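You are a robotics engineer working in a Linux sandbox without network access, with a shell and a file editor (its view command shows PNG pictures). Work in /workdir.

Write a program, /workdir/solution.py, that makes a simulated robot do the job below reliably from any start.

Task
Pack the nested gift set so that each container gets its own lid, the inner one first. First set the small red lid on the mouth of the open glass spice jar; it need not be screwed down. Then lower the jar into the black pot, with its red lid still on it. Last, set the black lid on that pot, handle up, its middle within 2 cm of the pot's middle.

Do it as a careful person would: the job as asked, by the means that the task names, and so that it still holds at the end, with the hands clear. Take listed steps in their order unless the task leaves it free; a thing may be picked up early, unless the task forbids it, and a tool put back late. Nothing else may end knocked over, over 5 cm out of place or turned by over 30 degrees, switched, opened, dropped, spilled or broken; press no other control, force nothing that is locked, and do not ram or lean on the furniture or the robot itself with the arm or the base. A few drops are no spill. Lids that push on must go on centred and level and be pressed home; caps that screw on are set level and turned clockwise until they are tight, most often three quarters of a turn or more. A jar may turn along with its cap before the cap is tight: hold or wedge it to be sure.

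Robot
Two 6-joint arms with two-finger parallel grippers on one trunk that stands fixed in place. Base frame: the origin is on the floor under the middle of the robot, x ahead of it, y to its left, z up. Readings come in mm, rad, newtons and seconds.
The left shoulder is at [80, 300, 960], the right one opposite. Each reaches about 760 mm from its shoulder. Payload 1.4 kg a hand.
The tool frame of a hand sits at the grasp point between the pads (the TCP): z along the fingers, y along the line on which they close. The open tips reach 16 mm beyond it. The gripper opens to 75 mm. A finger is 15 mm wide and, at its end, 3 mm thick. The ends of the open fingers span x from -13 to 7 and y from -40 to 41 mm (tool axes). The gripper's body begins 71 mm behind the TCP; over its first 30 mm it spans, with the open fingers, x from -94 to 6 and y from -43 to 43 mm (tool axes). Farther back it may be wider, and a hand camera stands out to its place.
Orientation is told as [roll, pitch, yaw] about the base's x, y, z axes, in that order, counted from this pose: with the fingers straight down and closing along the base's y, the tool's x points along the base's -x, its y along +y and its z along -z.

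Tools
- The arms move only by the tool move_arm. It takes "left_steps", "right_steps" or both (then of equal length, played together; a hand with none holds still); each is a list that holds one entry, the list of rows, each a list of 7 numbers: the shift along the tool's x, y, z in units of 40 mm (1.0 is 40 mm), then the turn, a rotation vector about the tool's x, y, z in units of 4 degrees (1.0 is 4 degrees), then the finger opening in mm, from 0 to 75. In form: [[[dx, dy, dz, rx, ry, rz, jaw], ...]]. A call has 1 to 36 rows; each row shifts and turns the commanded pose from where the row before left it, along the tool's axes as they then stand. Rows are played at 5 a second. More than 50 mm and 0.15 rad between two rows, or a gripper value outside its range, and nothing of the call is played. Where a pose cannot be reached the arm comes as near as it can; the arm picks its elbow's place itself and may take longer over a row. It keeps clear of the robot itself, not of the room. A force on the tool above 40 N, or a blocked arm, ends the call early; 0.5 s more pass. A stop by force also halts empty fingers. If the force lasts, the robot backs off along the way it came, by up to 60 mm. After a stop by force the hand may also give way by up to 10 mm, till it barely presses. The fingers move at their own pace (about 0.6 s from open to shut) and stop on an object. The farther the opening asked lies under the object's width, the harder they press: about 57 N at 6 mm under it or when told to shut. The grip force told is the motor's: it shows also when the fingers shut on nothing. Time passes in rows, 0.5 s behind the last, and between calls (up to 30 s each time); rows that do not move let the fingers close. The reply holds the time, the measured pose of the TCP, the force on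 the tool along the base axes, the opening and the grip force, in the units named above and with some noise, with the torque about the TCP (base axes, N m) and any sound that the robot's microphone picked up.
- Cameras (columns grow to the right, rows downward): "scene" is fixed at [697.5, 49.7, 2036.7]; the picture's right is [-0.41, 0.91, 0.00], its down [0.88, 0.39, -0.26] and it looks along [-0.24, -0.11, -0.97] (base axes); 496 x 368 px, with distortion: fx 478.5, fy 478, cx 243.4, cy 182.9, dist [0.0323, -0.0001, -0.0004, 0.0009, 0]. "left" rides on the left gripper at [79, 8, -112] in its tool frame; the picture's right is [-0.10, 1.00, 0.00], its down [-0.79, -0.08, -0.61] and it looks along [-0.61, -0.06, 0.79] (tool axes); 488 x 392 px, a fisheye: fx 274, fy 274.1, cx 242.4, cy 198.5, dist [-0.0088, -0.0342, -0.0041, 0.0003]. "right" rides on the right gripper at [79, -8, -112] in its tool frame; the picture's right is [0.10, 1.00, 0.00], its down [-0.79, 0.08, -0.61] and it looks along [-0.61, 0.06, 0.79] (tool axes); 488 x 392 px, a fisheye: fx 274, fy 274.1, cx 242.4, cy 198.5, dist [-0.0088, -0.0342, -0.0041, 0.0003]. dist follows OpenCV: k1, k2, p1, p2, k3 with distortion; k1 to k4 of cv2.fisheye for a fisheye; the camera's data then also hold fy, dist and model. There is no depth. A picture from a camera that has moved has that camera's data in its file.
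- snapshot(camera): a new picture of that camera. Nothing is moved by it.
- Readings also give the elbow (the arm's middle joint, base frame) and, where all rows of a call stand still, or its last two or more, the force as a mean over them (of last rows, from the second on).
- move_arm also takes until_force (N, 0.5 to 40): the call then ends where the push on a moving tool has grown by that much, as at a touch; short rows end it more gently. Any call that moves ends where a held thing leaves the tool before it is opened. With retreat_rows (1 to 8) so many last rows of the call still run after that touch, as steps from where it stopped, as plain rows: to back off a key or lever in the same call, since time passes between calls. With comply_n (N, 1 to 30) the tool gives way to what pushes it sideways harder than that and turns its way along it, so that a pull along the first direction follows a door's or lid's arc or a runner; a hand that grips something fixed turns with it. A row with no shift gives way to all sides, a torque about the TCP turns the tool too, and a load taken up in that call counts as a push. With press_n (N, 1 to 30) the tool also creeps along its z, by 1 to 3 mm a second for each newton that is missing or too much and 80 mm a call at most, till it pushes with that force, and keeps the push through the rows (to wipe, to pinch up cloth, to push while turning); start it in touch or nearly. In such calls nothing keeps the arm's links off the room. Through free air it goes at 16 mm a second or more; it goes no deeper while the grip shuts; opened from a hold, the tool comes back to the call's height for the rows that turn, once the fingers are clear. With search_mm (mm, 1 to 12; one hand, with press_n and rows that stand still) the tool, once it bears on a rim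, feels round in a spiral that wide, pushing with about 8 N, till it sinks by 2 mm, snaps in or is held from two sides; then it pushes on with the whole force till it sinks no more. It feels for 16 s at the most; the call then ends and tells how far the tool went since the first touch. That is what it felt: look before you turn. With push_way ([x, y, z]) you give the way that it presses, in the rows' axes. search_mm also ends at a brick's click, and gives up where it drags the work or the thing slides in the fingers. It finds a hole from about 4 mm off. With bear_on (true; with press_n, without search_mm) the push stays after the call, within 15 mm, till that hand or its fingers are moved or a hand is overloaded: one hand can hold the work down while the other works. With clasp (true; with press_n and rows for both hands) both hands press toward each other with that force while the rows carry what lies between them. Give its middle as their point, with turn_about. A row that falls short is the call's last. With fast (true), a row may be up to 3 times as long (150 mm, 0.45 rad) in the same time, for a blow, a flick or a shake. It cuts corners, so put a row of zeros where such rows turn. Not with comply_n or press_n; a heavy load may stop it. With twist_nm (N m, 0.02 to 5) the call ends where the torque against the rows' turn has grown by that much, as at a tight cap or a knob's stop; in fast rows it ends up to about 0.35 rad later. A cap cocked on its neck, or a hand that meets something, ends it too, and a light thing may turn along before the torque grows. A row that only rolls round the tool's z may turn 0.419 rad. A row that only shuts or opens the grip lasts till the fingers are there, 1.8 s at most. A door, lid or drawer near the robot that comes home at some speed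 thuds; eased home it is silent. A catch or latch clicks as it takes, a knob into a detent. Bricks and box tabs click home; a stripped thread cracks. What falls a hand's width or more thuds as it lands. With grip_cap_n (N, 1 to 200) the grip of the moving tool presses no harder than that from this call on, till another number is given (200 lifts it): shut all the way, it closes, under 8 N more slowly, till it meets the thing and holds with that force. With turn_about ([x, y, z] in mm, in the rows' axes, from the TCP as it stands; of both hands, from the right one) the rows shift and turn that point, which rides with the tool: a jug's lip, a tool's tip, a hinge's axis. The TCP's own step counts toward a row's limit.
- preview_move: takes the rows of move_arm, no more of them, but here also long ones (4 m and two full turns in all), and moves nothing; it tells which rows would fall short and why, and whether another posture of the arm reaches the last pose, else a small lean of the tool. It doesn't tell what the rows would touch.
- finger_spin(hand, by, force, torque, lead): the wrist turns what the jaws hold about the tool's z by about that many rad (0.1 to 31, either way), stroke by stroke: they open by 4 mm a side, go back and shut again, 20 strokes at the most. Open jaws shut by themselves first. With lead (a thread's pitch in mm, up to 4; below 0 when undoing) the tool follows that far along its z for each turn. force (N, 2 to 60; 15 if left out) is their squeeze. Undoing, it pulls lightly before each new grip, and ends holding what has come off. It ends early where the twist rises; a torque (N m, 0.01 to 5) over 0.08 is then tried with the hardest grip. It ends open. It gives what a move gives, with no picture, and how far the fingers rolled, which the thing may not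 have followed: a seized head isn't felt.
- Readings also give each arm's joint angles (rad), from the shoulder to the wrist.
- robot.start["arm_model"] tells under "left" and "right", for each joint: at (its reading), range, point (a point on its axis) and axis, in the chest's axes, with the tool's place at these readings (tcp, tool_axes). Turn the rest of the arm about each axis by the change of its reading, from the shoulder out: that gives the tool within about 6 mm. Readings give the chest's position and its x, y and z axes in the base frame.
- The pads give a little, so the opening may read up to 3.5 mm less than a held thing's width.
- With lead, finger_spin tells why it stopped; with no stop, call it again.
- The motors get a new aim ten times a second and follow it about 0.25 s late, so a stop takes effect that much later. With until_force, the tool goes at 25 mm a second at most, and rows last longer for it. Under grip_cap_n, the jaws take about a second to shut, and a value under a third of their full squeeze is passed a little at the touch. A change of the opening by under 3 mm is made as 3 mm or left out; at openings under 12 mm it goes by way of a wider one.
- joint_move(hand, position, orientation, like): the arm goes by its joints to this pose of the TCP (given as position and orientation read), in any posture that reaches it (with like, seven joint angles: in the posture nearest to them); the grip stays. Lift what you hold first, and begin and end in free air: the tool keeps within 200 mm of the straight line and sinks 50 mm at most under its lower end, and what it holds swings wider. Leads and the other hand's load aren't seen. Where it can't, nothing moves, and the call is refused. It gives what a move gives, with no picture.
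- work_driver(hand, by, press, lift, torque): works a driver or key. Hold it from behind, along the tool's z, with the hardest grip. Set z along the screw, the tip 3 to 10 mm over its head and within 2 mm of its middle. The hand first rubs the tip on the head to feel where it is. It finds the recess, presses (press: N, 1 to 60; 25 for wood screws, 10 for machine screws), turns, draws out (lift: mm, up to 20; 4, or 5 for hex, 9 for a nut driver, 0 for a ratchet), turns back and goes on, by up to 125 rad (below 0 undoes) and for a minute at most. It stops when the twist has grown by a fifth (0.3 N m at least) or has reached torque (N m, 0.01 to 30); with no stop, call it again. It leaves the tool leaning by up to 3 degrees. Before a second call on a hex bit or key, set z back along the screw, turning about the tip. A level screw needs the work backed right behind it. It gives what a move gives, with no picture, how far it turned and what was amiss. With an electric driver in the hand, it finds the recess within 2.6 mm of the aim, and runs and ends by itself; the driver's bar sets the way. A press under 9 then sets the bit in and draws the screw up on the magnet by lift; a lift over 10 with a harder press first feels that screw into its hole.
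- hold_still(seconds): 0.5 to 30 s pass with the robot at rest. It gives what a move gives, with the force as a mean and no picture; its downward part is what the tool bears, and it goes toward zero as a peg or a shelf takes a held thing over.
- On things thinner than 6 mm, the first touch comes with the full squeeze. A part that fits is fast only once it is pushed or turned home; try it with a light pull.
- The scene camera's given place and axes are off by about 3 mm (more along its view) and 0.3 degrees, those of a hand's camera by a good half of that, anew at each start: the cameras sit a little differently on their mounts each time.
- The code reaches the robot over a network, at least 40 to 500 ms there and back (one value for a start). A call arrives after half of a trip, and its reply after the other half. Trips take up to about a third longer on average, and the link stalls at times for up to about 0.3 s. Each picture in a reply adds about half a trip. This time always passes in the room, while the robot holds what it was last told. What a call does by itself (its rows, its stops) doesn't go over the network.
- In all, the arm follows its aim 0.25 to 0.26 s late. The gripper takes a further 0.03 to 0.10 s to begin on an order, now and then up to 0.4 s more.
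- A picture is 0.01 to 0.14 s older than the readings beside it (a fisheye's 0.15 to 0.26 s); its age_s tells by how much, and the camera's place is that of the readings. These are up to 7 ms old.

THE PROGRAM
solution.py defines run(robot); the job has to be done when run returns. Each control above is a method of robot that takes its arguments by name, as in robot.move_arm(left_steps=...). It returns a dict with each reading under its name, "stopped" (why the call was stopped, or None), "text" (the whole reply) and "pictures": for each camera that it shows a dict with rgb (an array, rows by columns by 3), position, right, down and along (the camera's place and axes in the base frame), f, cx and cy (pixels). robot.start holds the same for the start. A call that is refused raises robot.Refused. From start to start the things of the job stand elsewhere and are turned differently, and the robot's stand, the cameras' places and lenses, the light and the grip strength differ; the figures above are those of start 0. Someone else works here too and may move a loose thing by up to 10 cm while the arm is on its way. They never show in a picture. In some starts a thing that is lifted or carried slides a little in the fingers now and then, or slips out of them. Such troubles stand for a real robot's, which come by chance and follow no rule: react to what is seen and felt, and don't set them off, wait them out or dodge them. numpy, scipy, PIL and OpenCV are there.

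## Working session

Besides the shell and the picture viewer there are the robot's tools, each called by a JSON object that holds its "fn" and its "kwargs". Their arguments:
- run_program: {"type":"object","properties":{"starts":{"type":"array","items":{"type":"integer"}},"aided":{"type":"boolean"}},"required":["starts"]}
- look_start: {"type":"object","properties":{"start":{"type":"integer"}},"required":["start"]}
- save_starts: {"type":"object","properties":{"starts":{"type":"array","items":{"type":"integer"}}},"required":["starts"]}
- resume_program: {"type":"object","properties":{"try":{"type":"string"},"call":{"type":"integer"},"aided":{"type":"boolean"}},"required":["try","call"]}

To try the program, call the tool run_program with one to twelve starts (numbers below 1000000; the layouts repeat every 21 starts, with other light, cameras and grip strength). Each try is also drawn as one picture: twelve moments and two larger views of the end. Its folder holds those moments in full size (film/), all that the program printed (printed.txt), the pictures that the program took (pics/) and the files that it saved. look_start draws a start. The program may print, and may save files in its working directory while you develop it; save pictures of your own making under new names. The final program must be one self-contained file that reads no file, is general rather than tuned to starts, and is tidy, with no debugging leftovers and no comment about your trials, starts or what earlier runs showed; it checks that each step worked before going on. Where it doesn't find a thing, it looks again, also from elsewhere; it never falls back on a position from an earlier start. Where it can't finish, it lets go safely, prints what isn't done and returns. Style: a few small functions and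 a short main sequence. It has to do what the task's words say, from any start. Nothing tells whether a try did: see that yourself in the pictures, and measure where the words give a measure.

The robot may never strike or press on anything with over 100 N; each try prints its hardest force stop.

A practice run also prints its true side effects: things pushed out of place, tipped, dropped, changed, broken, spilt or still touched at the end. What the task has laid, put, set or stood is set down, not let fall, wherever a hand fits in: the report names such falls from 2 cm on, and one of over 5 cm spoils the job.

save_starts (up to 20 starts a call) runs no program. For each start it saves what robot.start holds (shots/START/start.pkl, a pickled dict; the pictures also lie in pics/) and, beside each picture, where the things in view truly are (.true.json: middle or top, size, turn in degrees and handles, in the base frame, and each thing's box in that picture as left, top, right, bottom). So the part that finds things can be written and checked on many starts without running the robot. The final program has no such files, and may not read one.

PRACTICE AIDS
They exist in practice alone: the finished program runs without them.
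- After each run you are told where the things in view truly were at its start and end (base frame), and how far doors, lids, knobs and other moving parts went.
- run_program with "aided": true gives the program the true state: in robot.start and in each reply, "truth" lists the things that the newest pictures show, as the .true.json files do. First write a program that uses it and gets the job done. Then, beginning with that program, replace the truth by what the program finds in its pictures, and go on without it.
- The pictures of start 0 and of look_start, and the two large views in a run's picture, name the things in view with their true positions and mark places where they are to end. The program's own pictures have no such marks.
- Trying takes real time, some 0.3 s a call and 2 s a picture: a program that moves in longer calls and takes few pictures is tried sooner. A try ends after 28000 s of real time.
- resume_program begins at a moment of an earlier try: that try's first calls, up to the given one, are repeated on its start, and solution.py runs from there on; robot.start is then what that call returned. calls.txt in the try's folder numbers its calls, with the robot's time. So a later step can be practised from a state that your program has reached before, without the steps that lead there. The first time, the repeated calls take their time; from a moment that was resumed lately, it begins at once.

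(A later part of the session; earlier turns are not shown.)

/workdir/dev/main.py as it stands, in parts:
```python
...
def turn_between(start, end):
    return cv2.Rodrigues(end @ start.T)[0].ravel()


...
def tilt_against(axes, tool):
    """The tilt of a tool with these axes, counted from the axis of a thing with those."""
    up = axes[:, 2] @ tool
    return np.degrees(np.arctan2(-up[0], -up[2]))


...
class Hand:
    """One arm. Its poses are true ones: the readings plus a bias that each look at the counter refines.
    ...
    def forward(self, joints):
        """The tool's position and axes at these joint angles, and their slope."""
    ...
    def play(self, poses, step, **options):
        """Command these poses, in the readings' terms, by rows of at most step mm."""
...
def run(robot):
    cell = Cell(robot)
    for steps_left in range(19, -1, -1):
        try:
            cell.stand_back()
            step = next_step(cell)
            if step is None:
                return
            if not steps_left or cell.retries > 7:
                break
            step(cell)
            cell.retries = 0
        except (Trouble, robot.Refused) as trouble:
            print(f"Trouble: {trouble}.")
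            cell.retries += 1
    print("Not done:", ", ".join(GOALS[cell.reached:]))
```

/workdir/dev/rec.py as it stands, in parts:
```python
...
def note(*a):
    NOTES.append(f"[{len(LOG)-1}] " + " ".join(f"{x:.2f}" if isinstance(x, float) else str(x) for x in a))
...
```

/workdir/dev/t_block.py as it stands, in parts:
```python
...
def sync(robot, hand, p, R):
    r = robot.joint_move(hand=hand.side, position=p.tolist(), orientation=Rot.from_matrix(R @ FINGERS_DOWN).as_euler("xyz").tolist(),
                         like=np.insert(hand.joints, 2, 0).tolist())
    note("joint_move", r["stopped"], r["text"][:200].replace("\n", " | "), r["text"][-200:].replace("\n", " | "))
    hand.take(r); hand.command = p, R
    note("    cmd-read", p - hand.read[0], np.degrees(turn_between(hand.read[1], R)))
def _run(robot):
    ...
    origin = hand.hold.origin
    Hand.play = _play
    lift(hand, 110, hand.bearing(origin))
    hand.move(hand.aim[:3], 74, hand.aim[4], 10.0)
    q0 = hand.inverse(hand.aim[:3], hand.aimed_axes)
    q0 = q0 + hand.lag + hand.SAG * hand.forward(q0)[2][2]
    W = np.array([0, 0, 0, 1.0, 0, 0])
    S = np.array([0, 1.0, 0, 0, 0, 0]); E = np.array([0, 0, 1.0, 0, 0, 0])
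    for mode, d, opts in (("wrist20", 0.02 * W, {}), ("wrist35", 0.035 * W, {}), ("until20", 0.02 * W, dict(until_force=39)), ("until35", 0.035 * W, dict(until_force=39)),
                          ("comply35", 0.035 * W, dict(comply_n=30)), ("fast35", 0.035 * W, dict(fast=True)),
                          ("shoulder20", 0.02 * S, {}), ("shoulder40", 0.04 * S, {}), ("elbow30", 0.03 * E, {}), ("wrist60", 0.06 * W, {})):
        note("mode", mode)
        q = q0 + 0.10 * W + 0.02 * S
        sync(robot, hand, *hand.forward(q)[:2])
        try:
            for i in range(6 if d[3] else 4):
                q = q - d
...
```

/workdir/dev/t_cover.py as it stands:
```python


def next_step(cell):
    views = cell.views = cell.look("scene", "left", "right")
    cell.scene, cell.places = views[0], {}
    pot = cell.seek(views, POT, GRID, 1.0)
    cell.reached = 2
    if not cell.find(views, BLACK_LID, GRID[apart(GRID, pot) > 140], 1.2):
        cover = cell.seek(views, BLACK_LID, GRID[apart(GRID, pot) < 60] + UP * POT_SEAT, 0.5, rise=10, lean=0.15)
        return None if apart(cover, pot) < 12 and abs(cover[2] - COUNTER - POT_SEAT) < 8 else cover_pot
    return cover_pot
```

{"fn": "run_program", "kwargs": {"starts": [219,135,215,227,9,30,51,72,93,114,156,177], "aided": true}}

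```text
start 219: the program ran to its end; ended at 389 s after 249 calls; force stops 0; side effects: none; picture: runs/044_start219/film.png
truly, at the start (base frame, mm): lid middle [510.0, -270.0, 923.0], turned -90.0 degrees; paprika jar middle [605.0, -333.0, 964.0], turned 151.0 degrees; black pot middle [563.0, -70.0, 983.0], turned -167.0 degrees; black pot lid middle [549.0, 270.0, 949.0], turned -158.0 degrees
truly, at the end (base frame, mm): lid middle [510.0, -270.0, 923.0], turned -90.0 degrees; paprika jar middle [605.0, -333.0, 964.0], turned 151.0 degrees; black pot middle [563.0, -70.0, 983.0], turned -168.0 degrees; black pot lid middle [564.0, -70.0, 1081.0], turned 143.0 degrees
Trouble: the black lid doesn't get down onto the pot.
Trouble: the left arm stopped short (stopped in row 1 (left hand): the arm was blocked; the commanded pose is now the measured one).
Trouble: the left arm stopped short (stopped in row 1 (left hand): the arm was blocked; the commanded pose is now the measured one).
Trouble: the left arm stopped short (stopped in row 1 (left hand): the arm was blocked; the commanded pose is now the measured one).
Trouble: the left arm stopped short (out of reach).

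start 135: the program ran to its end; ended at 740 s after 624 calls; force stops 0; side effects: none; picture: runs/044_start135/film.png
truly, at the start (base frame, mm): lid middle [510.0, -270.0, 923.0], turned -90.0 degrees; paprika jar middle [605.0, -333.0, 964.0], turned 151.0 degrees; black pot middle [563.0, -70.0, 983.0], turned -167.0 degrees; black pot lid middle [549.0, 270.0, 949.0], turned -158.0 degrees
truly, at the end (base frame, mm): lid middle [510.0, -270.0, 923.0], turned -90.0 degrees; paprika jar middle [605.0, -333.0, 964.0], turned 151.0 degrees; black pot middle [562.0, -69.0, 983.0], turned -168.0 degrees; black pot lid middle [604.0, 226.0, 949.0], turned -163.0 degrees
Trouble: the black lid isn't where it was.
Trouble: the black lid doesn't get down onto the pot.
Trouble: the black lid doesn't get down onto the pot.
Trouble: the black lid doesn't get down onto the pot.
Trouble: the left arm stopped short (stopped in row 1 (left hand): the arm was blocked; the commanded pose is now the measured one).
Trouble: the left arm stopped short (stopped in row 1 (left hand): the arm was blocked; the commanded pose is now the measured one).
Trouble: the left arm stopped short (stopped in row 1 (left hand): the arm was blocked; the commanded pose is now the measured one).
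Trouble: the black lid doesn't get down onto the pot.
Trouble: the left arm stopped short (stopped in row 1 (left hand): the arm was blocked; the commanded pose is now the measured one).
Trouble: the left arm stopped short (stopped in row 6 (left hand): the arm was blocked; the commanded pose is now the measured one).
Trouble: the left arm stopped short (stopped in row 1 (left hand): the arm was blocked; the commanded pose is now the measured one).
Trouble: the left arm stopped short (stopped in row 1 (left hand): the arm was blocked; the commanded pose is now the measured one).
Not done: the black lid on the pot

start 215: the program ran to its end; ended at 117 s after 89 calls; force stops 0; side effects: none; picture: runs/044_start215/film.png
truly, at the start (base frame, mm): lid middle [560.0, -220.0, 923.0], turned -90.0 degrees; paprika jar middle [699.0, -269.0, 964.0], turned -116.0 degrees; black pot middle [498.0, -27.0, 983.0], turned -108.0 degrees; black pot lid middle [668.0, 270.0, 949.0], turned -16.0 degrees
truly, at the end (base frame, mm): lid middle [560.0, -220.0, 923.0], turned -90.0 degrees; paprika jar middle [699.0, -269.0, 964.0], turned -116.0 degrees; black pot middle [498.0, -27.0, 983.0], turned -108.0 degrees; black pot lid middle [499.0, -29.0, 1081.0], turned -37.0 degrees

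start 227: the program ran to its end; ended at 144 s after 142 calls; force stops 0; side effects: none; picture: runs/044_start227/film.png
truly, at the start (base frame, mm): lid middle [510.0, -170.0, 923.0], turned -90.0 degrees; paprika jar middle [625.0, -234.0, 964.0], turned 125.0 degrees; black pot middle [548.0, 20.0, 983.0], turned 124.0 degrees; black pot lid middle [485.0, 299.0, 949.0], turned -69.0 degrees
truly, at the end (base frame, mm): lid middle [510.0, -170.0, 923.0], turned -90.0 degrees; paprika jar middle [625.0, -234.0, 964.0], turned 125.0 degrees; black pot middle [548.0, 20.0, 983.0], turned 124.0 degrees; black pot lid middle [548.0, 19.0, 1084.0], turned -30.0 degrees
Trouble: the left arm stopped short (stopped in row 5 (left hand): the held thing left the tool; the commanded pose is now the measured one).

start 9: the program ran to its end; ended at 116 s after 114 calls; force stops 0; side effects: none; picture: runs/044_start9/film.png
truly, at the start (base frame, mm): lid middle [510.0, -270.0, 923.0], turned -90.0 degrees; paprika jar middle [605.0, -333.0, 964.0], turned 151.0 degrees; black pot middle [563.0, -70.0, 983.0], turned -167.0 degrees; black pot lid middle [549.0, 270.0, 949.0], turned -158.0 degrees
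truly, at the end (base frame, mm): lid middle [510.0, -270.0, 923.0], turned -90.0 degrees; paprika jar middle [605.0, -333.0, 964.0], turned 151.0 degrees; black pot middle [563.0, -70.0, 983.0], turned -168.0 degrees; black pot lid middle [567.0, -66.0, 1085.0], turned 143.0 degrees

start 30: the program ran to its end; ended at 397 s after 338 calls; force stops 0; side effects: none; picture: runs/044_start30/film.png
truly, at the start (base frame, mm): lid middle [510.0, -270.0, 923.0], turned -90.0 degrees; paprika jar middle [605.0, -333.0, 964.0], turned 151.0 degrees; black pot middle [563.0, -70.0, 983.0], turned -167.0 degrees; black pot lid middle [549.0, 270.0, 949.0], turned -158.0 degrees
truly, at the end (base frame, mm): lid middle [510.0, -270.0, 923.0], turned -90.0 degrees; paprika jar middle [605.0, -333.0, 964.0], turned 151.0 degrees; black pot middle [563.0, -70.0, 983.0], turned -167.0 degrees; black pot lid middle [564.0, -70.0, 1084.0], turned 144.0 degrees
Trouble: the black lid doesn't get down onto the pot.
Trouble: the pot isn't where it was.
Trouble: the left arm stopped short (stopped in row 15 (left hand): the held thing left the tool; the commanded pose is now the measured one).
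Trouble: the left arm stopped short (stopped in row 4 (left hand): the held thing left the tool; the commanded pose is now the measured one).

start 51: the program ran to its end; ended at 113 s after 120 calls; force stops 0; side effects: none; picture: runs/044_start51/film.png
truly, at the start (base frame, mm): lid middle [510.0, -270.0, 923.0], turned -90.0 degrees; paprika jar middle [605.0, -333.0, 964.0], turned 151.0 degrees; black pot middle [563.0, -70.0, 983.0], turned -167.0 degrees; black pot lid middle [549.0, 270.0, 949.0], turned -158.0 degrees
truly, at the end (base frame, mm): lid middle [510.0, -270.0, 923.0], turned -90.0 degrees; paprika jar middle [605.0, -333.0, 964.0], turned 151.0 degrees; black pot middle [563.0, -70.0, 983.0], turned -167.0 degrees; black pot lid middle [562.0, -70.0, 1081.0], turned 143.0 degrees

start 72: the program ran to its end; ended at 134 s after 107 calls; force stops 0; side effects: none; picture: runs/044_start72/film.png
truly, at the start (base frame, mm): lid middle [510.0, -270.0, 923.0], turned -90.0 degrees; paprika jar middle [605.0, -333.0, 964.0], turned 151.0 degrees; black pot middle [563.0, -70.0, 983.0], turned -167.0 degrees; black pot lid middle [549.0, 270.0, 949.0], turned -158.0 degrees
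truly, at the end (base frame, mm): lid middle [510.0, -270.0, 923.0], turned -90.0 degrees; paprika jar middle [605.0, -333.0, 964.0], turned 151.0 degrees; black pot middle [563.0, -70.0, 983.0], turned -167.0 degrees; black pot lid middle [562.0, -72.0, 1085.0], turned 143.0 degrees

start 93: the program ran to its end; ended at 140 s after 96 calls; force stops 0; side effects: none; picture: runs/044_start93/film.png
truly, at the start (base frame, mm): lid middle [510.0, -270.0, 923.0], turned -90.0 degrees; paprika jar middle [605.0, -333.0, 964.0], turned 151.0 degrees; black pot middle [563.0, -70.0, 983.0], turned -167.0 degrees; black pot lid middle [549.0, 270.0, 949.0], turned -158.0 degrees
truly, at the end (base frame, mm): lid middle [510.0, -270.0, 923.0], turned -90.0 degrees; paprika jar middle [605.0, -333.0, 964.0], turned 151.0 degrees; black pot middle [563.0, -70.0, 983.0], turned -168.0 degrees; black pot lid middle [565.0, -71.0, 1081.0], turned 143.0 degrees

start 114: the program ran to its end; ended at 195 s after 148 calls; force stops 0; side effects: none; picture: runs/044_start114/film.png
truly, at the start (base frame, mm): lid middle [510.0, -270.0, 923.0], turned -90.0 degrees; paprika jar middle [605.0, -333.0, 964.0], turned 151.0 degrees; black pot middle [563.0, -70.0, 983.0], turned -167.0 degrees; black pot lid middle [549.0, 270.0, 949.0], turned -158.0 degrees
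truly, at the end (base frame, mm): lid middle [510.0, -270.0, 923.0], turned -90.0 degrees; paprika jar middle [605.0, -333.0, 964.0], turned 151.0 degrees; black pot middle [563.0, -70.0, 983.0], turned -168.0 degrees; black pot lid middle [561.0, -70.0, 1081.0], turned 144.0 degrees
Trouble: the left arm stopped short (stopped in row 4 (left hand): the held thing left the tool; the commanded pose is now the measured one).

start 156: the program ran to its end; ended at 646 s after 624 calls; force stops 0; side effects: none; picture: runs/044_start156/film.png
truly, at the start (base frame, mm): lid middle [510.0, -270.0, 923.0], turned -90.0 degrees; paprika jar middle [605.0, -333.0, 964.0], turned 151.0 degrees; black pot middle [563.0, -70.0, 983.0], turned -167.0 degrees; black pot lid middle [549.0, 270.0, 949.0], turned -158.0 degrees
truly, at the end (base frame, mm): lid middle [510.0, -270.0, 923.0], turned -90.0 degrees; paprika jar middle [605.0, -333.0, 964.0], turned 151.0 degrees; black pot middle [563.0, -70.0, 983.0], turned -168.0 degrees; black pot lid middle [561.0, -69.0, 1081.0], turned 144.0 degrees
Trouble: the black lid doesn't get down onto the pot.
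Trouble: the black lid doesn't get down onto the pot.
Trouble: the black lid doesn't get down onto the pot.
Trouble: the black lid doesn't get down onto the pot.

start 177: the program ran to its end; ended at 123 s after 130 calls; force stops 0; side effects: none; picture: runs/044_start177/film.png
truly, at the start (base frame, mm): lid middle [510.0, -270.0, 923.0], turned -90.0 degrees; paprika jar middle [605.0, -333.0, 964.0], turned 151.0 degrees; black pot middle [563.0, -70.0, 983.0], turned -167.0 degrees; black pot lid middle [549.0, 270.0, 949.0], turned -158.0 degrees
truly, at the end (base frame, mm): lid middle [510.0, -270.0, 923.0], turned -90.0 degrees; paprika jar middle [605.0, -333.0, 964.0], turned 151.0 degrees; black pot middle [563.0, -70.0, 983.0], turned -168.0 degrees; black pot lid middle [562.0, -68.0, 1081.0], turned 144.0 degrees
```

```bash
cd /workdir; grep -vE "look |find " runs/044_start156/notes.txt | cut -c1-200 | head -70
```

```text
[3]   park right [-0.2 -0.8  1.4] [-0.1 -0.5 -0.3]
[6]   park left [0.4 0.4 0.2] [ 0.1 -0.5 -0.1]
[9]   fit the pot 3 [561.6 -68.1 913.8] moved [ 1.6  1.9 -0.2] lean [0. 0.] q 0.83 | err [-1.4  1.9 -0.2] tilt 0
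[9]   fit the black lid 3 [549.4 272.2 913.8] moved [-0.6  2.2 -0.2] lean [0.1 0. ] q 0.98 | err [ 0.4  2.2 -0.2] tilt 0
[9] == cover_pot
[9]   aim the black lid [66.4 21.8] bearing -3.23 (66.3671875, np.int64(21)) -158.00
[15]   fit the black lid 3 [549.  272.4 913.8] moved [-0.4  0.2 -0. ] lean [-0.  0.] q 0.88 | err [-0.   2.4 -0.2] tilt 0
[18]   settle left [ 546.4  271.4 1007. ] [66.4 21.8] miss [-0.1 -0.2  0.9] [-0.2 -0.1 -0. ] tilt 66.37 lag [ -2.2   6.4 -11.1   1.6  -1.3  -2.1] 
[21]   fit the black lid 3 [549.9 272.5 913.9] moved [0.9 0.1 0.2] lean [0. 0.] q 0.90 | err [ 0.9  2.5 -0.1] tilt 0
[39]   sink left [547.3 271.5 977.1] [66.4 21.8] miss [ 0.3  0.2 -0.2] [0.  0.1 0. ] tilt 66.37 lag [ -0.4   0.3 -12.7  20.9  -2.9  -1.1] -0.19
[40]   grip left 0.00 -> 11.80
[43]   fit the black lid 3 [548.8 271.6 913.7] moved [-1.  -0.9 -0.2] lean [-0.  0.] q 0.82 | err [-0.2  0.6 -0.3] tilt 0
[48]   settle left [549.  270.7 993. ] [66.2 21.8] miss [ 0.3 -0.4 -1.5] [ 0.3  1.2 -0.1] tilt 66.24 lag [ -0.6 -15.9 -24.7  23.3  -1.6   0.6] 
[51]   fit the black lid 3 [551.6 276.4 918.1] moved [ 2.7  4.3 -4.1] lean [-0.9 -5.2] q 0.69 | err [ 2.   2.3 -7.1] tilt 2
[51]   hold [57.4  1.2 26.8] -> [64.9  4.  34.7] 66.24 -> 62.55 w 11.80
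[54]   settle left [ 550.5  272.5 1160.6] [62.6 -2.7] miss [-2.5  0.4  0.5] [-0.3  0.2  0.1] tilt 62.55 lag [ -2.7   5.5 -17.1  -2.4  -3.4  -2.8] 
[56]   settle left [ 558.5  -70.8 1160.6] [ 62.6 -36.2] miss [0.5 1.1 0.4] [0.1 0.4 0.2] tilt 70.70 lag [  2.6  12.2 -18.3  -9.5  -1.1  -4. ] 
[59]   fit the black lid 3 [ 550.2  -78.7 1091.3] moved [-19.7  -5.7  11.1] lean [-2.6  8.8] q 0.62 | err [-17.4  -3.3  -2.1] tilt 3
[59]   hold [64.9  4.  34.7] -> [ 66.2 -12.2  21.9] 62.55 -> 62.95 w 11.80
[59]   fit the pot 3 [561.1 -67.9 913.8] moved [-0.4  0.2 -0.1] lean [0. 0.] q 0.67 | err [-1.9  2.1 -0.2] tilt 0
[63]   settle left [ 577.4  -64.5 1155.9] [ 62.9 -36.2] miss [-0.6 -0.   1.6] [0.2 0.3 0. ] tilt 72.25 lag [ -0.1  -4.  -24.2   4.1  -2.4  -5.9] 
[64] STOP stopped in row 1 (left hand): the arm was blocked; the commanded pose is now the measured one clock: 66.0 | left_position: [571.0, -67.3, 1135.6] | left_orientation: [0.021, -1.185, -0.599] 
[64] TROUBLE the left arm stopped short (stopped in row 1 (left hand): the arm was blocked; the commanded pose is now the measured one)
[65] STOP stopped in row 5 (left hand): the arm was blocked; the commanded pose is now the measured one clock: 68.1 | left_position: [572.9, -69.5, 1133.5] | left_orientation: [0.023, -1.194, -0.602] 
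[65] TROUBLE the left arm stopped short (stopped in row 5 (left hand): the arm was blocked; the commanded pose is now the measured one)
[71]   settle left [ 574.6  -65.5 1155.9] [ 62.9 -36.5] miss [  2.3  -0.5 -22.5] [2.6 3.5 0. ] tilt 71.82 lag [   1.9   27.1 -120.    45.5    1.5    1.9] 
[76]   settle left [ 577.4  -64.5 1155.9] [ 62.9 -36.2] miss [ 0.8 -0.   0.9] [ 0.9  1.1 -0.1] tilt 72.25 lag [   0.4    5.6 -111.6   19.9    0.9    2.5] 
[79]   fit the black lid 3 [ 588.8  -63.5 1084.7] moved [18.7 10.2 -0.4] lean [-4.3  1.2] q 0.72 | err [2.2 4.2 2.6] tilt 4
[79]   hold [ 66.2 -12.2  21.9] -> [65.6  7.1 31.2] 62.95 -> 66.67 w 11.80
[79]   fit the pot 3 [561.4 -67.7 913.7] moved [ 0.2  0.2 -0. ] lean [0. 0.] q 0.62 | err [-1.6  2.3 -0.3] tilt 0
[85]   settle left [ 555.3  -72.2 1159.6] [ 66.7 -36.2] miss [-1.   1.3  6.7] [-0.2  0.   0.1] tilt 69.95 lag [  5.1 -59.2   6.8 -71.2   4.4   1.2] 
[92] STOP stopped in row 1 (left hand): the arm was blocked; the commanded pose is now the measured one clock: 91.7 | left_position: [550.8, -73.8, 1132.8] | left_orientation: [0.033, -1.14, -0.606] |
[92] TROUBLE the left arm stopped short (stopped in row 1 (left hand): the arm was blocked; the commanded pose is now the measured one)
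[93] STOP stopped in row 8 (left hand): the arm was blocked; the commanded pose is now the measured one clock: 94.4 | left_position: [543.0, -67.9, 1132.6] | left_orientation: [0.028, -1.121, -0.602] 
[93] TROUBLE the left arm stopped short (stopped in row 8 (left hand): the arm was blocked; the commanded pose is now the measured one)
[93] TROUBLE the black lid doesn't get down onto the pot
[93]   park right [-0.2 -0.8  1.4] [-0.1 -0.5 -0.3]
[93] == let_go left
[94]   fit the black lid 1 [ 540.9  -57.9 1054.3] moved [-1.7 -4.4 13.2] lean [ 5.8 -5. ] q 0.51 | err [ 0.5 -2.   2. ] tilt 6
[94]   hold [65.6  7.1 31.2] -> [58.7  2.5 28.8] 66.67 -> 69.05 w 11.80
[99]   settle left [ 534.7  -56.5 1152.1] [ 69.  -36.2] miss [ 0.4  0.5 -2.3] [1.2 1.3 0. ] tilt 69.05 lag [  6.2 -23.8 -54.9  11.2   3.8   4.8] 
[103]   settle left [ 542.8  269.5 1152.1] [69.  -3.3] miss [-0.3  0.1  0.6] [ 1.1  0.3 -0.4] tilt 69.05 lag [-11.7 -45.9  31.  -58.8 -16.6  23.3] 
[107]   settle left [ 544.3  267.1 1010.8] [69.  21.8] miss [-0.8  0.7 -1.9] [-0.2 -0.6 -0.4] tilt 69.05 lag [  4.   -5.   -5.2 -43.1   1.4  34.7] 
[130]   sink left [544.3 267.1 969.8] [69.  21.8] miss [ 1.3 -0.7 11.4] [-0.3 -1.4 -0. ] tilt 69.05 lag [  4.4 -13.2 -25.7  23.3  -1.   31.5] 11.42
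[132]   grip left 35.80 -> 35.70
[137]   park left [ 1.4 -0.1 -1.1] [-0.3 -0.3  0.1]
[140]   fit the pot 3 [561.6 -68.1 913.9] moved [ 1.6  1.9 -0.1] lean [ 0. -0.] q 0.79 | err [-1.3  1.9 -0.1] tilt 0
[140]   fit the black lid 3 [544.5 270.6 913.7] moved [-0.5  0.6 -0.3] lean [0.1 0. ] q 0.98 | err [ 0.6  2.6 -0.3] tilt 0
[140] == cover_pot
[140]   aim the black lid [66.8 21.6] bearing -3.45 (66.796875, np.int64(21)) -158.00
[146]   fit the black lid 3 [544.5 270.8 913.8] moved [-0.   0.2  0. ] lean [-0.  0.] q 0.88 | err [ 0.5  2.8 -0.2] tilt 0
[149]   settle left [ 541.9  269.8 1007. ] [66.8 21.6] miss [-0.6 -0.7  1.2] [-0.1 -0.  -0.1] tilt 66.80 lag [-3.2  8.1 -5.3 -6.8 -3.4 -2.7] 
[152]   fit the black lid 3 [545.3 270.7 914.1] moved [ 0.8 -0.   0.3] lean [0. 0.] q 0.92 | err [1.3 2.8 0.1] tilt 0
[169]   sink left [542.7 269.7 977.3] [66.8 21.6] miss [-0.9  0.2  0.5] [0.  0.4 0.1] tilt 66.80 lag [ 0.8  0.2 -7.  18.2  2.2  0.9] 0.50
[170]   grip left 0.00 -> 11.60
[173]   fit the black lid 3 [543.8 271.8 913.9] moved [-1.5  1.  -0.1] lean [-0.  0.] q 0.92 | err [-0.2  1.8 -0.1] tilt 0
[178]   settle left [544.  268.9 994.3] [66.8 21.6] miss [-0.1 -0.  -1.6] [0.2 1.3 0. ] tilt 66.78 lag [ -2.8 -13.  -25.8  19.6  -0.7   0.2] 
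[181]   fit the black lid 3 [544.6 274.7 918.1] moved [ 1.2  2.7 -2.2] lean [-1.2 -4.6] q 0.74 | err [ 0.8  1.9 -8. ] tilt 2
[181]   hold [58.4  2.3 27.2] -> [66.9  4.3 33.3] 66.78 -> 62.80 w 11.60
[185]   settle left [ 545.3  270.4 1161.7] [62.8 -3. ] miss [-0.9  0.1  2.8] [-0.  -0.3  0.2] tilt 62.80 lag [ -6.2   5.3   0.3 -14.7  -7.1  -1.2] 
[187] STOP stopped in row 1 (left hand): the arm was blocked; the commanded pose is now the measured one clock: 196.2 | left_position: [555.2, -71.7, 1138.3] | left_orientation: [0.029, -1.164, -0.602
[187] TROUBLE the left arm stopped short (stopped in row 1 (left hand): the arm was blocked; the commanded pose is now the measured one)
[189]   settle left [ 555.2  -65.6 1161.7] [ 62.8 -36. ] miss [-1.   0.5 -2.5] [ 0.7  0.8 -0. ] tilt 70.02 lag [ -0.4   9.2 -47.9  27.9  -0.2   0.1] 
[192] STOP stopped in row 1 (left hand): the arm was blocked; the commanded pose is now the measured one clock: 201.7 | left_position: [552.8, -72.7, 1144.4] | left_orientation: [0.03, -1.167, -0.607]
[192] TROUBLE the left arm stopped short (stopped in row 1 (left hand): the arm was blocked; the commanded pose is now the measured one)
[198]   settle left [ 553.1  -66.7 1161.7] [ 62.8 -36.2] miss [-1.3  1.1  3.2] [ 0.1  0.1 -0.1] tilt 69.60 lag [  1.1  -9.2 -22.4   8.9  -1.    1.4] 
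[202] STOP stopped in row 1 (left hand): the arm was blocked; the commanded pose is now the measured one clock: 211.3 | left_position: [554.7, -74.0, 1135.8] | left_orientation: [0.031, -1.166, -0.607
[202] TROUBLE the left arm stopped short (stopped in row 1 (left hand): the arm was blocked; the commanded pose is now the measured one)
[208]   settle left [ 555.   -68.  1161.7] [ 62.8 -36.2] miss [-0.4  0.7  1.7] [ 0.1 -0.1  0.1] tilt 70.02 lag [ -1.3  -5.7 -46.3  22.   -1.    0.6] 
[212]   settle left [ 559.9  -72.2 1161.7] [ 62.8 -36.2] miss [0.7 0.3 0.7] [-0.1 -0.2  0.1] tilt 71.30 lag [ -0.5   0.4 -20.7  -8.9  -1.8   0.9] 
```

```bash
cd /workdir; grep -vE "look |find " runs/044_start30/notes.txt | cut -c1-200 | head -40; grep -vE "look |find " runs/044_start219/notes.txt | cut -c1-200 | head -60
```

```text
[3]   park right [-0.7 -0.9  1.5] [-0.3 -0.7 -0.5]
[6]   park left [-0.  -0.1  0.9] [ 0.  -0.5 -0.1]
[9]   fit the pot 3 [559.2 -65.3 913.9] moved [-0.8  4.7 -0.1] lean [0. 0.] q 0.80 | err [-3.7  4.7 -0.1] tilt 0
[9]   fit the black lid 3 [543.3 275.2 913.9] moved [-1.7  0.2 -0.1] lean [0.1 0. ] q 0.99 | err [-5.7  5.2 -0.1] tilt 0
[9] == cover_pot
[9]   aim the black lid [66.4 22.1] bearing -2.94 (66.3671875, np.int64(21)) -158.00
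[15]   fit the black lid 3 [543.2 275.1 914. ] moved [-0.1 -0.   0.1] lean [-0.  0.] q 0.88 | err [-5.8  5.2  0. ] tilt 0
[18]   settle left [ 540.7  274.1 1007.2] [66.4 22.1] miss [-0.5  0.  -0.2] [ 0.1  0.3 -0.1] tilt 66.37 lag [-2.8  8.2 -8.4 -3.4 -1.6 -3.3] 
[21]   fit the black lid 3 [542.6 277.6 914.2] moved [-0.6  2.5  0.2] lean [0. 0.] q 0.87 | err [-6.4  7.6  0.2] tilt 0
[39]   sink left [540.  276.6 977.4] [66.4 22.1] miss [ 1.2 -0.7  0.2] [-0.2  0.1  0. ] tilt 66.37 lag [ 1.2 -1.5 -7.1 19.9  5.1  1.7] 0.19
[40]   grip left 0.00 -> 11.60
[43]   fit the black lid 3 [543.  275.7 914.1] moved [ 0.5 -1.9 -0.1] lean [0. 0.] q 0.86 | err [-6.   4.7  0.1] tilt 0
[48]   settle left [542.  277.4 993. ] [66.5 22.1] miss [-0.4 -0.5 -1.4] [0.2 1.4 0.1] tilt 66.53 lag [  0.8 -12.3 -27.8  24.9   2.9  -0.9] 
[51]   fit the black lid 3 [541.4 278.3 920.3] moved [-0.3  1.7 -0.3] lean [-0.6 -3.9] q 0.82 | err [-6.   4.9 -5.8] tilt 2
[51]   hold [57.2 -1.1 26.2] -> [64.6  0.5 30.1] 66.53 -> 63.36 w 11.60
[55]   settle left [ 543.4  277.7 1158.2] [63.4 -2.6] miss [-0.8  0.2 -0.8] [0.  0.2 0.1] tilt 63.36 lag [ -1.2   2.5   9.3 -21.9  -2.5  -4.9] 
[57]   settle left [ 560.6  -67.  1158.2] [ 63.4 -36.2] miss [ 1.8 -0.7 -2.3] [0.  0.  0.3] tilt 70.86 lag [  0.8  10.3  -8.  -14.5  -3.2  -5. ] 
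[60]   fit the black lid 3 [ 570.7  -72.9 1084.3] moved [ 2.2 -1.4  5.3] lean [-6.1  4.7] q 0.64 | err [-5.  4.  5.] tilt 10
[60]   hold [64.6  0.5 30.1] -> [64.4  0.7 32.8] 63.36 -> 63.09 w 11.50
[60]   fit the pot 3 [555.6 -64.1 914. ] moved [-3.6  1.2  0.1] lean [-0. -0.] q 0.49 | err [-7.4  5.9 -0. ] tilt 0
[66] STOP stopped in row 1 (left hand): the arm was blocked; the commanded pose is now the measured one clock: 76.3 | left_position: [556.2, -74.4, 1142.1] | left_orientation: [0.035, -1.18, -0.632] |
[66] TROUBLE the left arm stopped short (stopped in row 1 (left hand): the arm was blocked; the commanded pose is now the measured one)
[70]   settle left [ 556.   -64.1 1159.3] [ 63.1 -36.2] miss [ 0.5 -0.4  0.5] [ 0.2  0.3 -0. ] tilt 69.82 lag [  0.3  -1.4 -19.3   1.6   0.5   0.7] 
[73] STOP stopped in row 1 (left hand): the arm was blocked; the commanded pose is now the measured one clock: 84.4 | left_position: [553.4, -71.7, 1144.4] | left_orientation: [0.03, -1.164, -0.623] |
[73] TROUBLE the left arm stopped short (stopped in row 1 (left hand): the arm was blocked; the commanded pose is now the measured one)
[74]   settle left [ 552.   -60.9 1159.3] [ 63.1 -36.2] miss [ 1.  -0.7  1.6] [ 0.2  0.2 -0. ] tilt 68.98 lag [0. 0. 0. 0. 0. 0.] 
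[75] STOP stopped in row 1 (left hand): the arm was blocked; the commanded pose is now the measured one clock: 88.0 | left_position: [553.5, -71.5, 1142.8] | left_orientation: [0.03, -1.162, -0.623] |
[75] TROUBLE the left arm stopped short (stopped in row 1 (left hand): the arm was blocked; the commanded pose is now the measured one)
[77] STOP stopped in row 2 (left hand): the arm was blocked; the commanded pose is now the measured one clock: 91.4 | left_position: [551.1, -70.6, 1141.3] | left_orientation: [0.028, -1.164, -0.623] 
[77] TROUBLE the left arm stopped short (stopped in row 2 (left hand): the arm was blocked; the commanded pose is now the measured one)
[77] TROUBLE the black lid doesn't get down onto the pot
[77]   park right [-0.7 -0.9  1.5] [-0.3 -0.7 -0.5]
[77] == let_go left
[78]   fit the black lid 1 [ 547.3  -58.5 1053.1] moved [-2.8  0.9  4.8] lean [2.5 0.8] q 0.16 | err [-3.2  3.   1.1] tilt 4
[78]   hold [64.4  0.7 32.8] -> [64.4  0.7 32.8] 63.09 -> 63.09 w 11.50
[82]   settle left [ 549.6  -59.9 1159.3] [ 63.1 -36.3] miss [ 0.1 -0.7 -1.2] [ 0.2  0.4 -0.1] tilt 68.56 lag [  0.3   7.2  -6.8 -17.5   0.7  -0.6] 
[84]   settle left [ 542.9  275.  1159.3] [63.1 -2.9] miss [0.2 0.5 0.3] [-0.2  0.3  0. ] tilt 63.09 lag [  1.6  -0.   10.6 -27.9   2.2  -1.3] 
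[87]   settle left [ 543.2  275.  1018.4] [63.1 22.1] miss [-0.9 -0.1  0.6] [-0.3 -0.5 -0.3] tilt 63.09 lag [  8.9  21.8  15.3 -42.7  10.3   5.5] 
[114]   sink left [543.2 275.  977.4] [63.1 22.1] miss [ 1.1 -0.   8.4] [-0.1 -1.   0.1] tilt 63.09 lag [  2.1  15.4 -19.1  54.2   2.3   0.3] 8.39
[116]   grip left 35.50 -> 35.50
[3]   park right [ 0.9 -1.4  1.1] [-0.5 -0.5 -0.3]
[6]   park left [-0.2  0.1  1. ] [-0.1 -0.4 -0.3]
[9]   fit the pot 3 [570.2 -75.  913.9] moved [ 0.2  0.  -0.1] lean [0. 0.] q 0.85 | err [ 7.2 -5.  -0.1] tilt 0
[9]   fit the black lid 3 [553.9 265.7 914.1] moved [-1.1  0.7  0.1] lean [0. 0.] q 0.98 | err [ 4.9 -4.2  0.1] tilt 0
[9] == cover_pot
[9]   aim the black lid [68.1 21. ] bearing -3.98 (68.0859375, np.int64(21)) -158.00
[15]   fit the black lid 3 [553.8 265.6 914.2] moved [-0.1 -0.1  0.1] lean [-0.  0.] q 0.89 | err [ 4.8 -4.4  0.2] tilt 0
[18]   settle left [ 551.2  264.6 1007.3] [68.1 21. ] miss [-1.1 -0.2 -0.3] [0.  0.2 0.2] tilt 68.09 lag [-1.   5.  -7.8  0.5 -2.  -1.1] 
[21]   fit the black lid 3 [554.6 265.8 914.3] moved [0.8 0.1 0.1] lean [0. 0.] q 0.92 | err [ 5.6 -4.2  0.3] tilt 0
[39]   sink left [552.  264.8 977.4] [68.1 21. ] miss [ 0.4 -1.1 -0.8] [ 0.   0.3 -0.1] tilt 68.09 lag [-1.4 -0.8 -8.3 16.4 -0.8  1.6] -0.79
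[40]   grip left 0.00 -> 11.50
[43]   fit the black lid 3 [554.8 264.8 914.3] moved [ 0.2 -1.  -0. ] lean [0. 0.] q 0.92 | err [ 4.8 -4.2  0.3] tilt 0
[48]   settle left [554.3 266.1 992.8] [68.2 21. ] miss [ 0.  -0.4 -0.6] [ 0.1  0.9 -0.2] tilt 68.21 lag [ -2.4 -12.3 -24.7  17.2  -2.5  -1.7] 
[51]   fit the black lid 3 [555.6 266.4 919.5] moved [0.6 1.3 1.9] lean [-1.5 -4.3] q 0.73 | err [ 4.7 -4.3 -6.6] tilt 1
[51]   hold [57.6 -1.3 24.4] -> [66.5 -0.3 29.3] 68.21 -> 64.45 w 11.50
[54]   settle left [ 557.9  266.5 1159.7] [64.5 -3.9] miss [-1.2  1.   2.1] [ 0.  -0.2  0.1] tilt 64.45 lag [ -3.4   4.6  -4.5 -12.2  -5.3  -3.4] 
[56]   settle left [ 572.2  -76.1 1159.7] [ 64.5 -36.3] miss [ 1.2  2.1 -0.9] [0.1 0.2 0.1] tilt 71.64 lag [  1.2   6.7  -8.  -11.5  -2.5  -2.7] 
[59]   fit the black lid 3 [ 578.4  -75.8 1093.6] moved [0.  2.4 7.2] lean [-2.  -2.2] q 0.83 | err [ 4.2 -6.1  3.5] tilt 2
[59]   hold [66.5 -0.3 29.3] -> [60.1  1.6 25.7] 64.45 -> 71.12 w 11.50
[59]   fit the pot 3 [570.4 -74.2 913.7] moved [ 0.2  0.8 -0.2] lean [-0. -0.] q 0.78 | err [ 7.4 -4.2 -0.3] tilt 0
[61]   settle left [ 565.3  -73.4 1152.2] [ 71.1 -36.3] miss [ 1.2 -0.1  1.1] [ 0.2  0.2 -0.1] tilt 71.12 lag [  2.1   4.9 -52.5  21.5  -0.4  -2.5] 
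[63] STOP stopped in row 1 (left hand): the arm was blocked; the commanded pose is now the measured one clock: 99.5 | left_position: [550.9, -71.1, 1133.2] | left_orientation: [0.026, -1.173, -0.62] |
[63] TROUBLE the left arm stopped short (stopped in row 1 (left hand): the arm was blocked; the commanded pose is now the measured one)
[66]   settle left [ 552.6  -64.5 1152.2] [ 71.1 -36.4] miss [ 0.1 -0.2 -2.4] [0.8 0.8 0.1] tilt 71.12 lag [  2.2  -4.2 -38.1  22.1  -0.9   0.9] 
[68]   settle left [ 565.3  -73.4 1152.2] [ 71.1 -36.3] miss [-2.4  1.2 -1.2] [0.4 0.3 0.1] tilt 71.12 lag [ 1.1 -5.   0.9 -8.6 -1.9  1.4] 
[71]   fit the black lid 3 [ 565.6  -73.5 1087.4] moved [-1.8 -0.1  3.6] lean [-0.4 -1.9] q 0.85 | err [ 3.4 -5.7  5.4] tilt 1
[71]   hold [60.1  1.6 25.7] -> [59.1  0.4 23.8] 71.12 -> 71.48 w 11.50
[71]   fit the pot 3 [570.  -74.4 913.6] moved [-0.4 -0.2 -0.1] lean [-0. -0.] q 0.72 | err [ 7.  -4.4 -0.4] tilt 0
[73]   settle left [ 566.9  -73.  1150.6] [ 71.5 -36.3] miss [-1.3  0.2 -1.8] [0.3 0.3 0.1] tilt 71.48 lag [  0.1  -0.2 -15.6   0.4  -3.3   1.4] 
[82] STOP stopped in row 1 (left hand): the arm was blocked; the commanded pose is now the measured one clock: 125.6 | left_position: [556.6, -74.9, 1131.1] | left_orientation: [0.016, -1.279, -0.606]
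[82] TROUBLE the left arm stopped short (stopped in row 1 (left hand): the arm was blocked; the commanded pose is now the measured one)
[85]   settle left [ 564.8  -72.7 1150.6] [ 71.5 -36.4] miss [-0.1  0.3 -2.6] [ 0.4  0.5 -0.1] tilt 71.48 lag [  1.2  21.2 -50.3  22.4   2.3   0.9] 
[86]   settle left [ 566.9  -73.  1150.6] [ 71.5 -36.3] miss [-0.5 -0.2 -1.4] [ 0.3  0.3 -0.1] tilt 71.48 lag [  1.2  21.2 -50.3  22.4   2.3   0.9] 
[89]   fit the black lid 3 [ 569.6  -76.9 1084.6] moved [ 0.2 -2.  -0.9] lean [-0.8 -0.3] q 0.80 | err [ 4.1 -5.1  4.6] tilt 3
[89]   hold [59.1  0.4 23.8] -> [59.5 -1.1 25.4] 71.48 -> 70.66 w 11.50
[89]   fit the pot 3 [571.6 -73.3 913.4] moved [ 1.6  1.1 -0.2] lean [ 0. -0.] q 0.70 | err [ 8.6 -3.3 -0.6] tilt 0
[90]   settle left [ 567.4  -71.6 1151.6] [ 70.7 -36.3] miss [-1.  -0.3 -1.3] [0.2 0.2 0. ] tilt 70.66 lag [  1.2  21.2 -50.3  22.4   2.3   0.9] 
[95] STOP stopped in row 1 (left hand): the arm was blocked; the commanded pose is now the measured one clock: 143.9 | left_position: [556.1, -73.5, 1127.9] | left_orientation: [0.028, -1.215, -0.617]
[95] TROUBLE the left arm stopped short (stopped in row 1 (left hand): the arm was blocked; the commanded pose is now the measured one)
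[97] STOP stopped in row 2 (left hand): the arm was blocked; the commanded pose is now the measured one clock: 148.4 | left_position: [544.8, -65.3, 1133.6] | left_orientation: [0.029, -1.173, -0.621]
[97] TROUBLE the left arm stopped short (stopped in row 2 (left hand): the arm was blocked; the commanded pose is now the measured one)
[97] TROUBLE the black lid doesn't get down onto the pot
[97]   park right [ 0.9 -1.4  1.1] [-0.5 -0.5 -0.3]
[97] == let_go left
[98]   fit the black lid 1 [ 550.4  -62.9 1054.4] moved [ 0.5 -0.3  5.7] lean [ 4.1 -4.4] q 0.47 | err [ 3.9 -6.6  2.2] tilt 3
[98]   hold [59.5 -1.1 25.4] -> [59.5 -1.  26.1] 70.66 -> 70.45 w 11.50
[100] STOP stopped in row 1 (left hand): the arm was blocked; the commanded pose is now the measured one clock: 154.2 | left_position: [530.7, -54.4, 1134.6] | left_orientation: [0.033, -1.149, -0.625
[100] TROUBLE the left arm stopped short (stopped in row 1 (left hand): the arm was blocked; the commanded pose is now the measured one)
[103]   park right [-1.1  1.   0. ] [ 0.2 -0.2  0.2]
[103] == let_go left
[104]   fit the black lid 1 [ 534.6  -51.2 1056.2] moved [-0.1  0.   6.4] lean [ 5.3 -5. ] q 0.49 | err [ 4.9 -6.2  3. ] tilt 5
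[104]   hold [59.5 -1.  26.1] -> [59.2 -1.  25.8] 70.45 -> 70.33 w 11.50
[108] STOP stopped in row 1 (left hand): the arm was blocked; the commanded pose is now the measured one clock: 166.6 | left_position: [517.3, -45.1, 1134.7] | left_orientation: [0.028, -1.161, -0.623
[108] TROUBLE the left arm stopped short (stopped in row 1 (left hand): the arm was blocked; the commanded pose is now the measured one)
[111]   park right [-1.4 -0.9  1.2] [-0.1 -0.1 -0.1]
[111] == let_go left
[112]   fit the black lid 1 [ 519.1  -43.6 1052. ] moved [-2.7 -0.8  3.4] lean [ 9.  -4.4] q 0.39 | err [ 3.6 -8.3 -2.5] tilt 4
[112]   hold [59.2 -1.  25.8] -> [64.1 -3.3 26.3] 70.33 -> 73.70 w 11.50
[114] STOP stopped in row 1 (left hand): the arm was blocked; the commanded pose is now the measured one clock: 176.9 | left_position: [501.4, -33.1, 1133.0] | left_orientation: [0.032, -1.208, -0.625
[114] TROUBLE the left arm stopped short (stopped in row 1 (left hand): the arm was blocked; the commanded pose is now the measured one)
```

```bash
cd /workdir; python - <<'E'
s=open('dev/t_block.py').read()
i=s.index('    for mode, d, opts in')
s=s[:i]+'''    for mode, d, opts, pulse, n in (("fast60", 0.06 * W, dict(fast=True), 0, 5), ("fast8", 0.008 * W, dict(fast=True), 0, 24), ("plain8", 0.008 * W, {}, 0, 24),
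                             ("pulse8", 0.008 * W, {}, 0.04, 24), ("pulse8b", 0.008 * W, {}, 0.07, 24), ("pulse60", 0.06 * W, {}, 0.05, 5)):
        note("mode", mode)
        q = q0 + 0.05 * W + 0.02 * S
        sync(robot, hand, *hand.forward(q)[:2])
        rest = []
        try:
            for i in range(n):
                q = q - d
                c = hand.forward(q)
                hand.play(([hand.forward(q - pulse * W)[:2]] if pulse else []) + [c[:2]], 45.0, **opts)
                rest.append(int(1000 * (q - hand.joints)[3]))
        except Trouble:
            pass
        note("   rest", rest, "tilt", float(tilt_against(np.eye(3), hand.read[1])))
'''
open('dev/t_block.py','w').write(s)
E
cat dev/main.py dev/rec.py dev/t_block.py > solution.py; python - <<'E'
s=open('/workdir/solution.py').read()
# _run is defined after rec's wrapper and replaces it
print(s.count('def _run'))
E
```

```text
1
```

{"fn": "run_program", "kwargs": {"starts": [219,156,135], "aided": true}}

```text
start 219: the program ran to its end; ended at 238 s after 169 calls; force stops 0; side effects: black pot lid is still touched; picture: runs/045_start219/film.png
truly, at the start (base frame, mm): lid middle [510.0, -270.0, 923.0], turned -90.0 degrees; paprika jar middle [605.0, -333.0, 964.0], turned 151.0 degrees; black pot middle [563.0, -70.0, 983.0], turned -167.0 degrees; black pot lid middle [549.0, 270.0, 949.0], turned -158.0 degrees
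truly, at the end (base frame, mm): lid middle [510.0, -270.0, 923.0], turned -90.0 degrees; paprika jar middle [605.0, -333.0, 964.0], turned 151.0 degrees; black pot middle [563.0, -70.0, 983.0], turned -167.0 degrees; black pot lid middle [588.0, 267.0, 1106.0], turned 176.0 degrees; serving platter middle [750.0, 605.0, 928.0], turned 0.0 degrees

start 156: the program ran to its end; ended at 150 s after 166 calls; force stops 0; side effects: black pot lid is still touched; picture: runs/045_start156/film.png
truly, at the start (base frame, mm): lid middle [510.0, -270.0, 923.0], turned -90.0 degrees; paprika jar middle [605.0, -333.0, 964.0], turned 151.0 degrees; black pot middle [563.0, -70.0, 983.0], turned -167.0 degrees; black pot lid middle [549.0, 270.0, 949.0], turned -158.0 degrees
truly, at the end (base frame, mm): lid middle [510.0, -270.0, 923.0], turned -90.0 degrees; paprika jar middle [605.0, -333.0, 964.0], turned 151.0 degrees; black pot middle [563.0, -70.0, 983.0], turned -167.0 degrees; black pot lid middle [576.0, 269.0, 1117.0], turned 177.0 degrees; serving platter middle [750.0, 605.0, 928.0], turned 0.0 degrees

start 135: the program ran to its end; ended at 179 s after 167 calls; force stops 0; side effects: black pot lid is still touched; picture: runs/045_start135/film.png
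truly, at the start (base frame, mm): lid middle [510.0, -270.0, 923.0], turned -90.0 degrees; paprika jar middle [605.0, -333.0, 964.0], turned 151.0 degrees; black pot middle [563.0, -70.0, 983.0], turned -167.0 degrees; black pot lid middle [549.0, 270.0, 949.0], turned -158.0 degrees
truly, at the end (base frame, mm): lid middle [510.0, -270.0, 923.0], turned -90.0 degrees; paprika jar middle [605.0, -333.0, 964.0], turned 151.0 degrees; black pot middle [563.0, -70.0, 983.0], turned -167.0 degrees; black pot lid middle [578.0, 268.0, 1108.0], turned 178.0 degrees; serving platter middle [750.0, 605.0, 928.0], turned 0.0 degrees
```

```bash
cd /workdir; for s in 219 156 135; do echo == $s; sed -n '/mode fast60/,$p' runs/045_start$s/notes.txt | grep -E "mode|rest|STOP" | cut -c1-220; done
```

```text
== 219
[58] mode fast60
[63] STOP stopped in row 1 (left hand): the arm was blocked; the commanded pose is now the measured one clock: 92.4 | left_position: [558.6, 267.0, 1097.3] | left_orientation: [0.005, -1.342, -0.035] | left_contact_force
[63]    rest [-116, -124, -129] tilt 76.89
[63] mode fast8
[88]    rest [-104, -112, -111, -112, -113, -116, -117, -115, -121, -113, -116, -122, -115, -117, -122, -114, -117, -123, -117, -123, -116, -124, -118, -126] tilt 81.30
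[88] mode plain8
[113]    rest [-97, -103, -103, -112, -115, -109, -114, -120, -116, -110, -118, -112, -118, -116, -115, -114, -122, -120, -121, -123, -117, -118, -118, -121] tilt 81.76
[113] mode pulse8
[138]    rest [-94, -89, -92, -84, -91, -97, -96, -97, -102, -91, -95, -98, -101, -100, -96, -102, -103, -100, -101, -97, -100, -101, -102, -107] tilt 82.79
[138] mode pulse8b
[163]    rest [-94, -91, -99, -104, -101, -99, -96, -90, -102, -96, -97, -100, -102, -107, -101, -102, -99, -102, -103, -102, -102, -105, -102, -107] tilt 82.62
[163] mode pulse60
[169]    rest [-98, -103, -107, -113, -115] tilt 88.62
== 156
[54] mode fast60
[60]    rest [-103, -113, -122, -112, -128] tilt 88.51
[60] mode fast8
[85]    rest [-109, -108, -111, -115, -101, -105, -108, -114, -117, -111, -119, -113, -104, -112, -104, -112, -109, -117, -117, -118, -120, -127, -117, -125] tilt 82.23
[85] mode plain8
[110]    rest [-98, -106, -109, -117, -113, -103, -113, -105, -113, -104, -112, -108, -117, -115, -116, -119, -122, -124, -111, -111, -119, -120, -121, -129] tilt 81.99
[110] mode pulse8
[135]    rest [-88, -89, -97, -96, -94, -96, -94, -102, -94, -99, -86, -92, -90, -101, -106, -94, -99, -96, -99, -102, -94, -99, -93, -96] tilt 83.84
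[135] mode pulse8b
[160]    rest [-91, -94, -92, -89, -99, -95, -92, -91, -87, -100, -91, -99, -97, -101, -95, -91, -95, -96, -92, -97, -99, -99, -102, -89] tilt 83.96
[160] mode pulse60
[166]    rest [-93, -99, -108, -109, -106] tilt 89.47
== 135
[57] mode fast60
[63]    rest [-117, -118, -120, -124, -130] tilt 89.04
[63] mode fast8
[86] STOP stopped in row 1 (left hand): the arm was blocked; the commanded pose is now the measured one clock: 90.8 | left_position: [541.8, 269.1, 1076.6] | left_orientation: [0.019, -1.293, -0.004] | left_contact_force
[86]    rest [-114, -113, -112, -108, -116, -117, -115, -119, -113, -116, -122, -116, -110, -118, -119, -122, -114, -114, -113, -112, -112] tilt 74.09
[86] mode plain8
[111]    rest [-98, -99, -107, -112, -118, -114, -120, -114, -122, -116, -114, -115, -121, -111, -118, -117, -114, -121, -117, -112, -117, -123, -119, -109] tilt 82.93
[111] mode pulse8
[136]    rest [-88, -94, -90, -91, -97, -96, -94, -97, -99, -100, -101, -99, -96, -103, -102, -110, -108, -102, -101, -107, -105, -106, -110, -108] tilt 83.24
[136] mode pulse8b
[161]    rest [-98, -99, -100, -96, -101, -93, -97, -105, -103, -95, -105, -104, -100, -106, -107, -103, -104, -114, -104, -109, -110, -114, -115, -113] tilt 83.46
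[161] mode pulse60
[167]    rest [-94, -97, -104, -103, -113] tilt 89.36
```

```bash
cd /workdir; cat > dev/t_log.py <<'E'


_play = Hand.play
def _q(self, c):
    q = self.joints.copy()
    for _ in range(20):
        at, R, J = self.forward(q)
        q = q + np.linalg.solve(J.T @ J + 5 * np.eye(6), J.T @ np.r_[c[0] - at, 200 * turn_between(R, c[1])])
    return q
def play2(self, poses, step, **o):
    before, r0 = self.joints, self.read
    try:
        _play(self, poses, step, **o)
    finally:
        if self.side == "left" and self.load:
            c = poses[-1]; q = _q(self, c)
            note("      ask", (1000 * (q - before))[1:4].round(), "%.0f" % np.linalg.norm(c[0] - r0[0]), "rest", (1000 * (q - self.joints))[1:4].round(), "%.0f" % np.linalg.norm(c[0] - self.read[0]),
                 "q", (1000 * self.joints[1:4]).round(), "z %.0f" % self.read[0][2], "fk", self.forward(self.joints)[0] - self.read[0])
Hand.play = play2
E
cat dev/main.py dev/rec.py dev/t_cover.py dev/t_log.py | sed 's/range(19, -1, -1)/range(1, -1, -1)/' > solution.py
```

```text
(no output)
```

{"fn": "run_program", "kwargs": {"starts": [156,30,135], "aided": true}}

```text
start 156: the program ran to its end; ended at 28 s after 27 calls; force stops 0; side effects: none; picture: runs/046_start156/film.png
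truly, at the start (base frame, mm): lid middle [510.0, -270.0, 923.0], turned -90.0 degrees; paprika jar middle [605.0, -333.0, 964.0], turned 151.0 degrees; black pot middle [563.0, -70.0, 983.0], turned -167.0 degrees; black pot lid middle [549.0, 270.0, 949.0], turned -158.0 degrees
truly, at the end (base frame, mm): lid middle [510.0, -270.0, 923.0], turned -90.0 degrees; paprika jar middle [605.0, -333.0, 964.0], turned 151.0 degrees; black pot middle [563.0, -70.0, 983.0], turned -167.0 degrees; black pot lid middle [638.0, 281.0, 949.0], turned -159.0 degrees
Trouble: the black lid isn't where it was.
Not done: the black lid on the pot

start 30: the program ran to its end; ended at 110 s after 91 calls; force stops 0; side effects: black pot lid is still touched; picture: runs/046_start30/film.png
truly, at the start (base frame, mm): lid middle [510.0, -270.0, 923.0], turned -90.0 degrees; paprika jar middle [605.0, -333.0, 964.0], turned 151.0 degrees; black pot middle [563.0, -70.0, 983.0], turned -167.0 degrees; black pot lid middle [549.0, 270.0, 949.0], turned -158.0 degrees
truly, at the end (base frame, mm): lid middle [510.0, -270.0, 923.0], turned -90.0 degrees; paprika jar middle [605.0, -333.0, 964.0], turned 151.0 degrees; black pot middle [563.0, -69.0, 983.0], turned -167.0 degrees; black pot lid middle [532.0, -45.0, 1088.0], turned 144.0 degrees
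Trouble: the black lid doesn't get down onto the pot.
Trouble: the left arm stopped short (stopped in row 1 (left hand): the arm was blocked; the commanded pose is now the measured one).
Not done: the black lid on the pot

start 135: the program ran to its end; ended at 135 s after 115 calls; force stops 0; side effects: none; picture: runs/046_start135/film.png
truly, at the start (base frame, mm): lid middle [510.0, -270.0, 923.0], turned -90.0 degrees; paprika jar middle [605.0, -333.0, 964.0], turned 151.0 degrees; black pot middle [563.0, -70.0, 983.0], turned -167.0 degrees; black pot lid middle [549.0, 270.0, 949.0], turned -158.0 degrees
truly, at the end (base frame, mm): lid middle [510.0, -270.0, 923.0], turned -90.0 degrees; paprika jar middle [605.0, -333.0, 964.0], turned 151.0 degrees; black pot middle [563.0, -70.0, 983.0], turned -168.0 degrees; black pot lid middle [561.0, -70.0, 1081.0], turned 145.0 degrees
```

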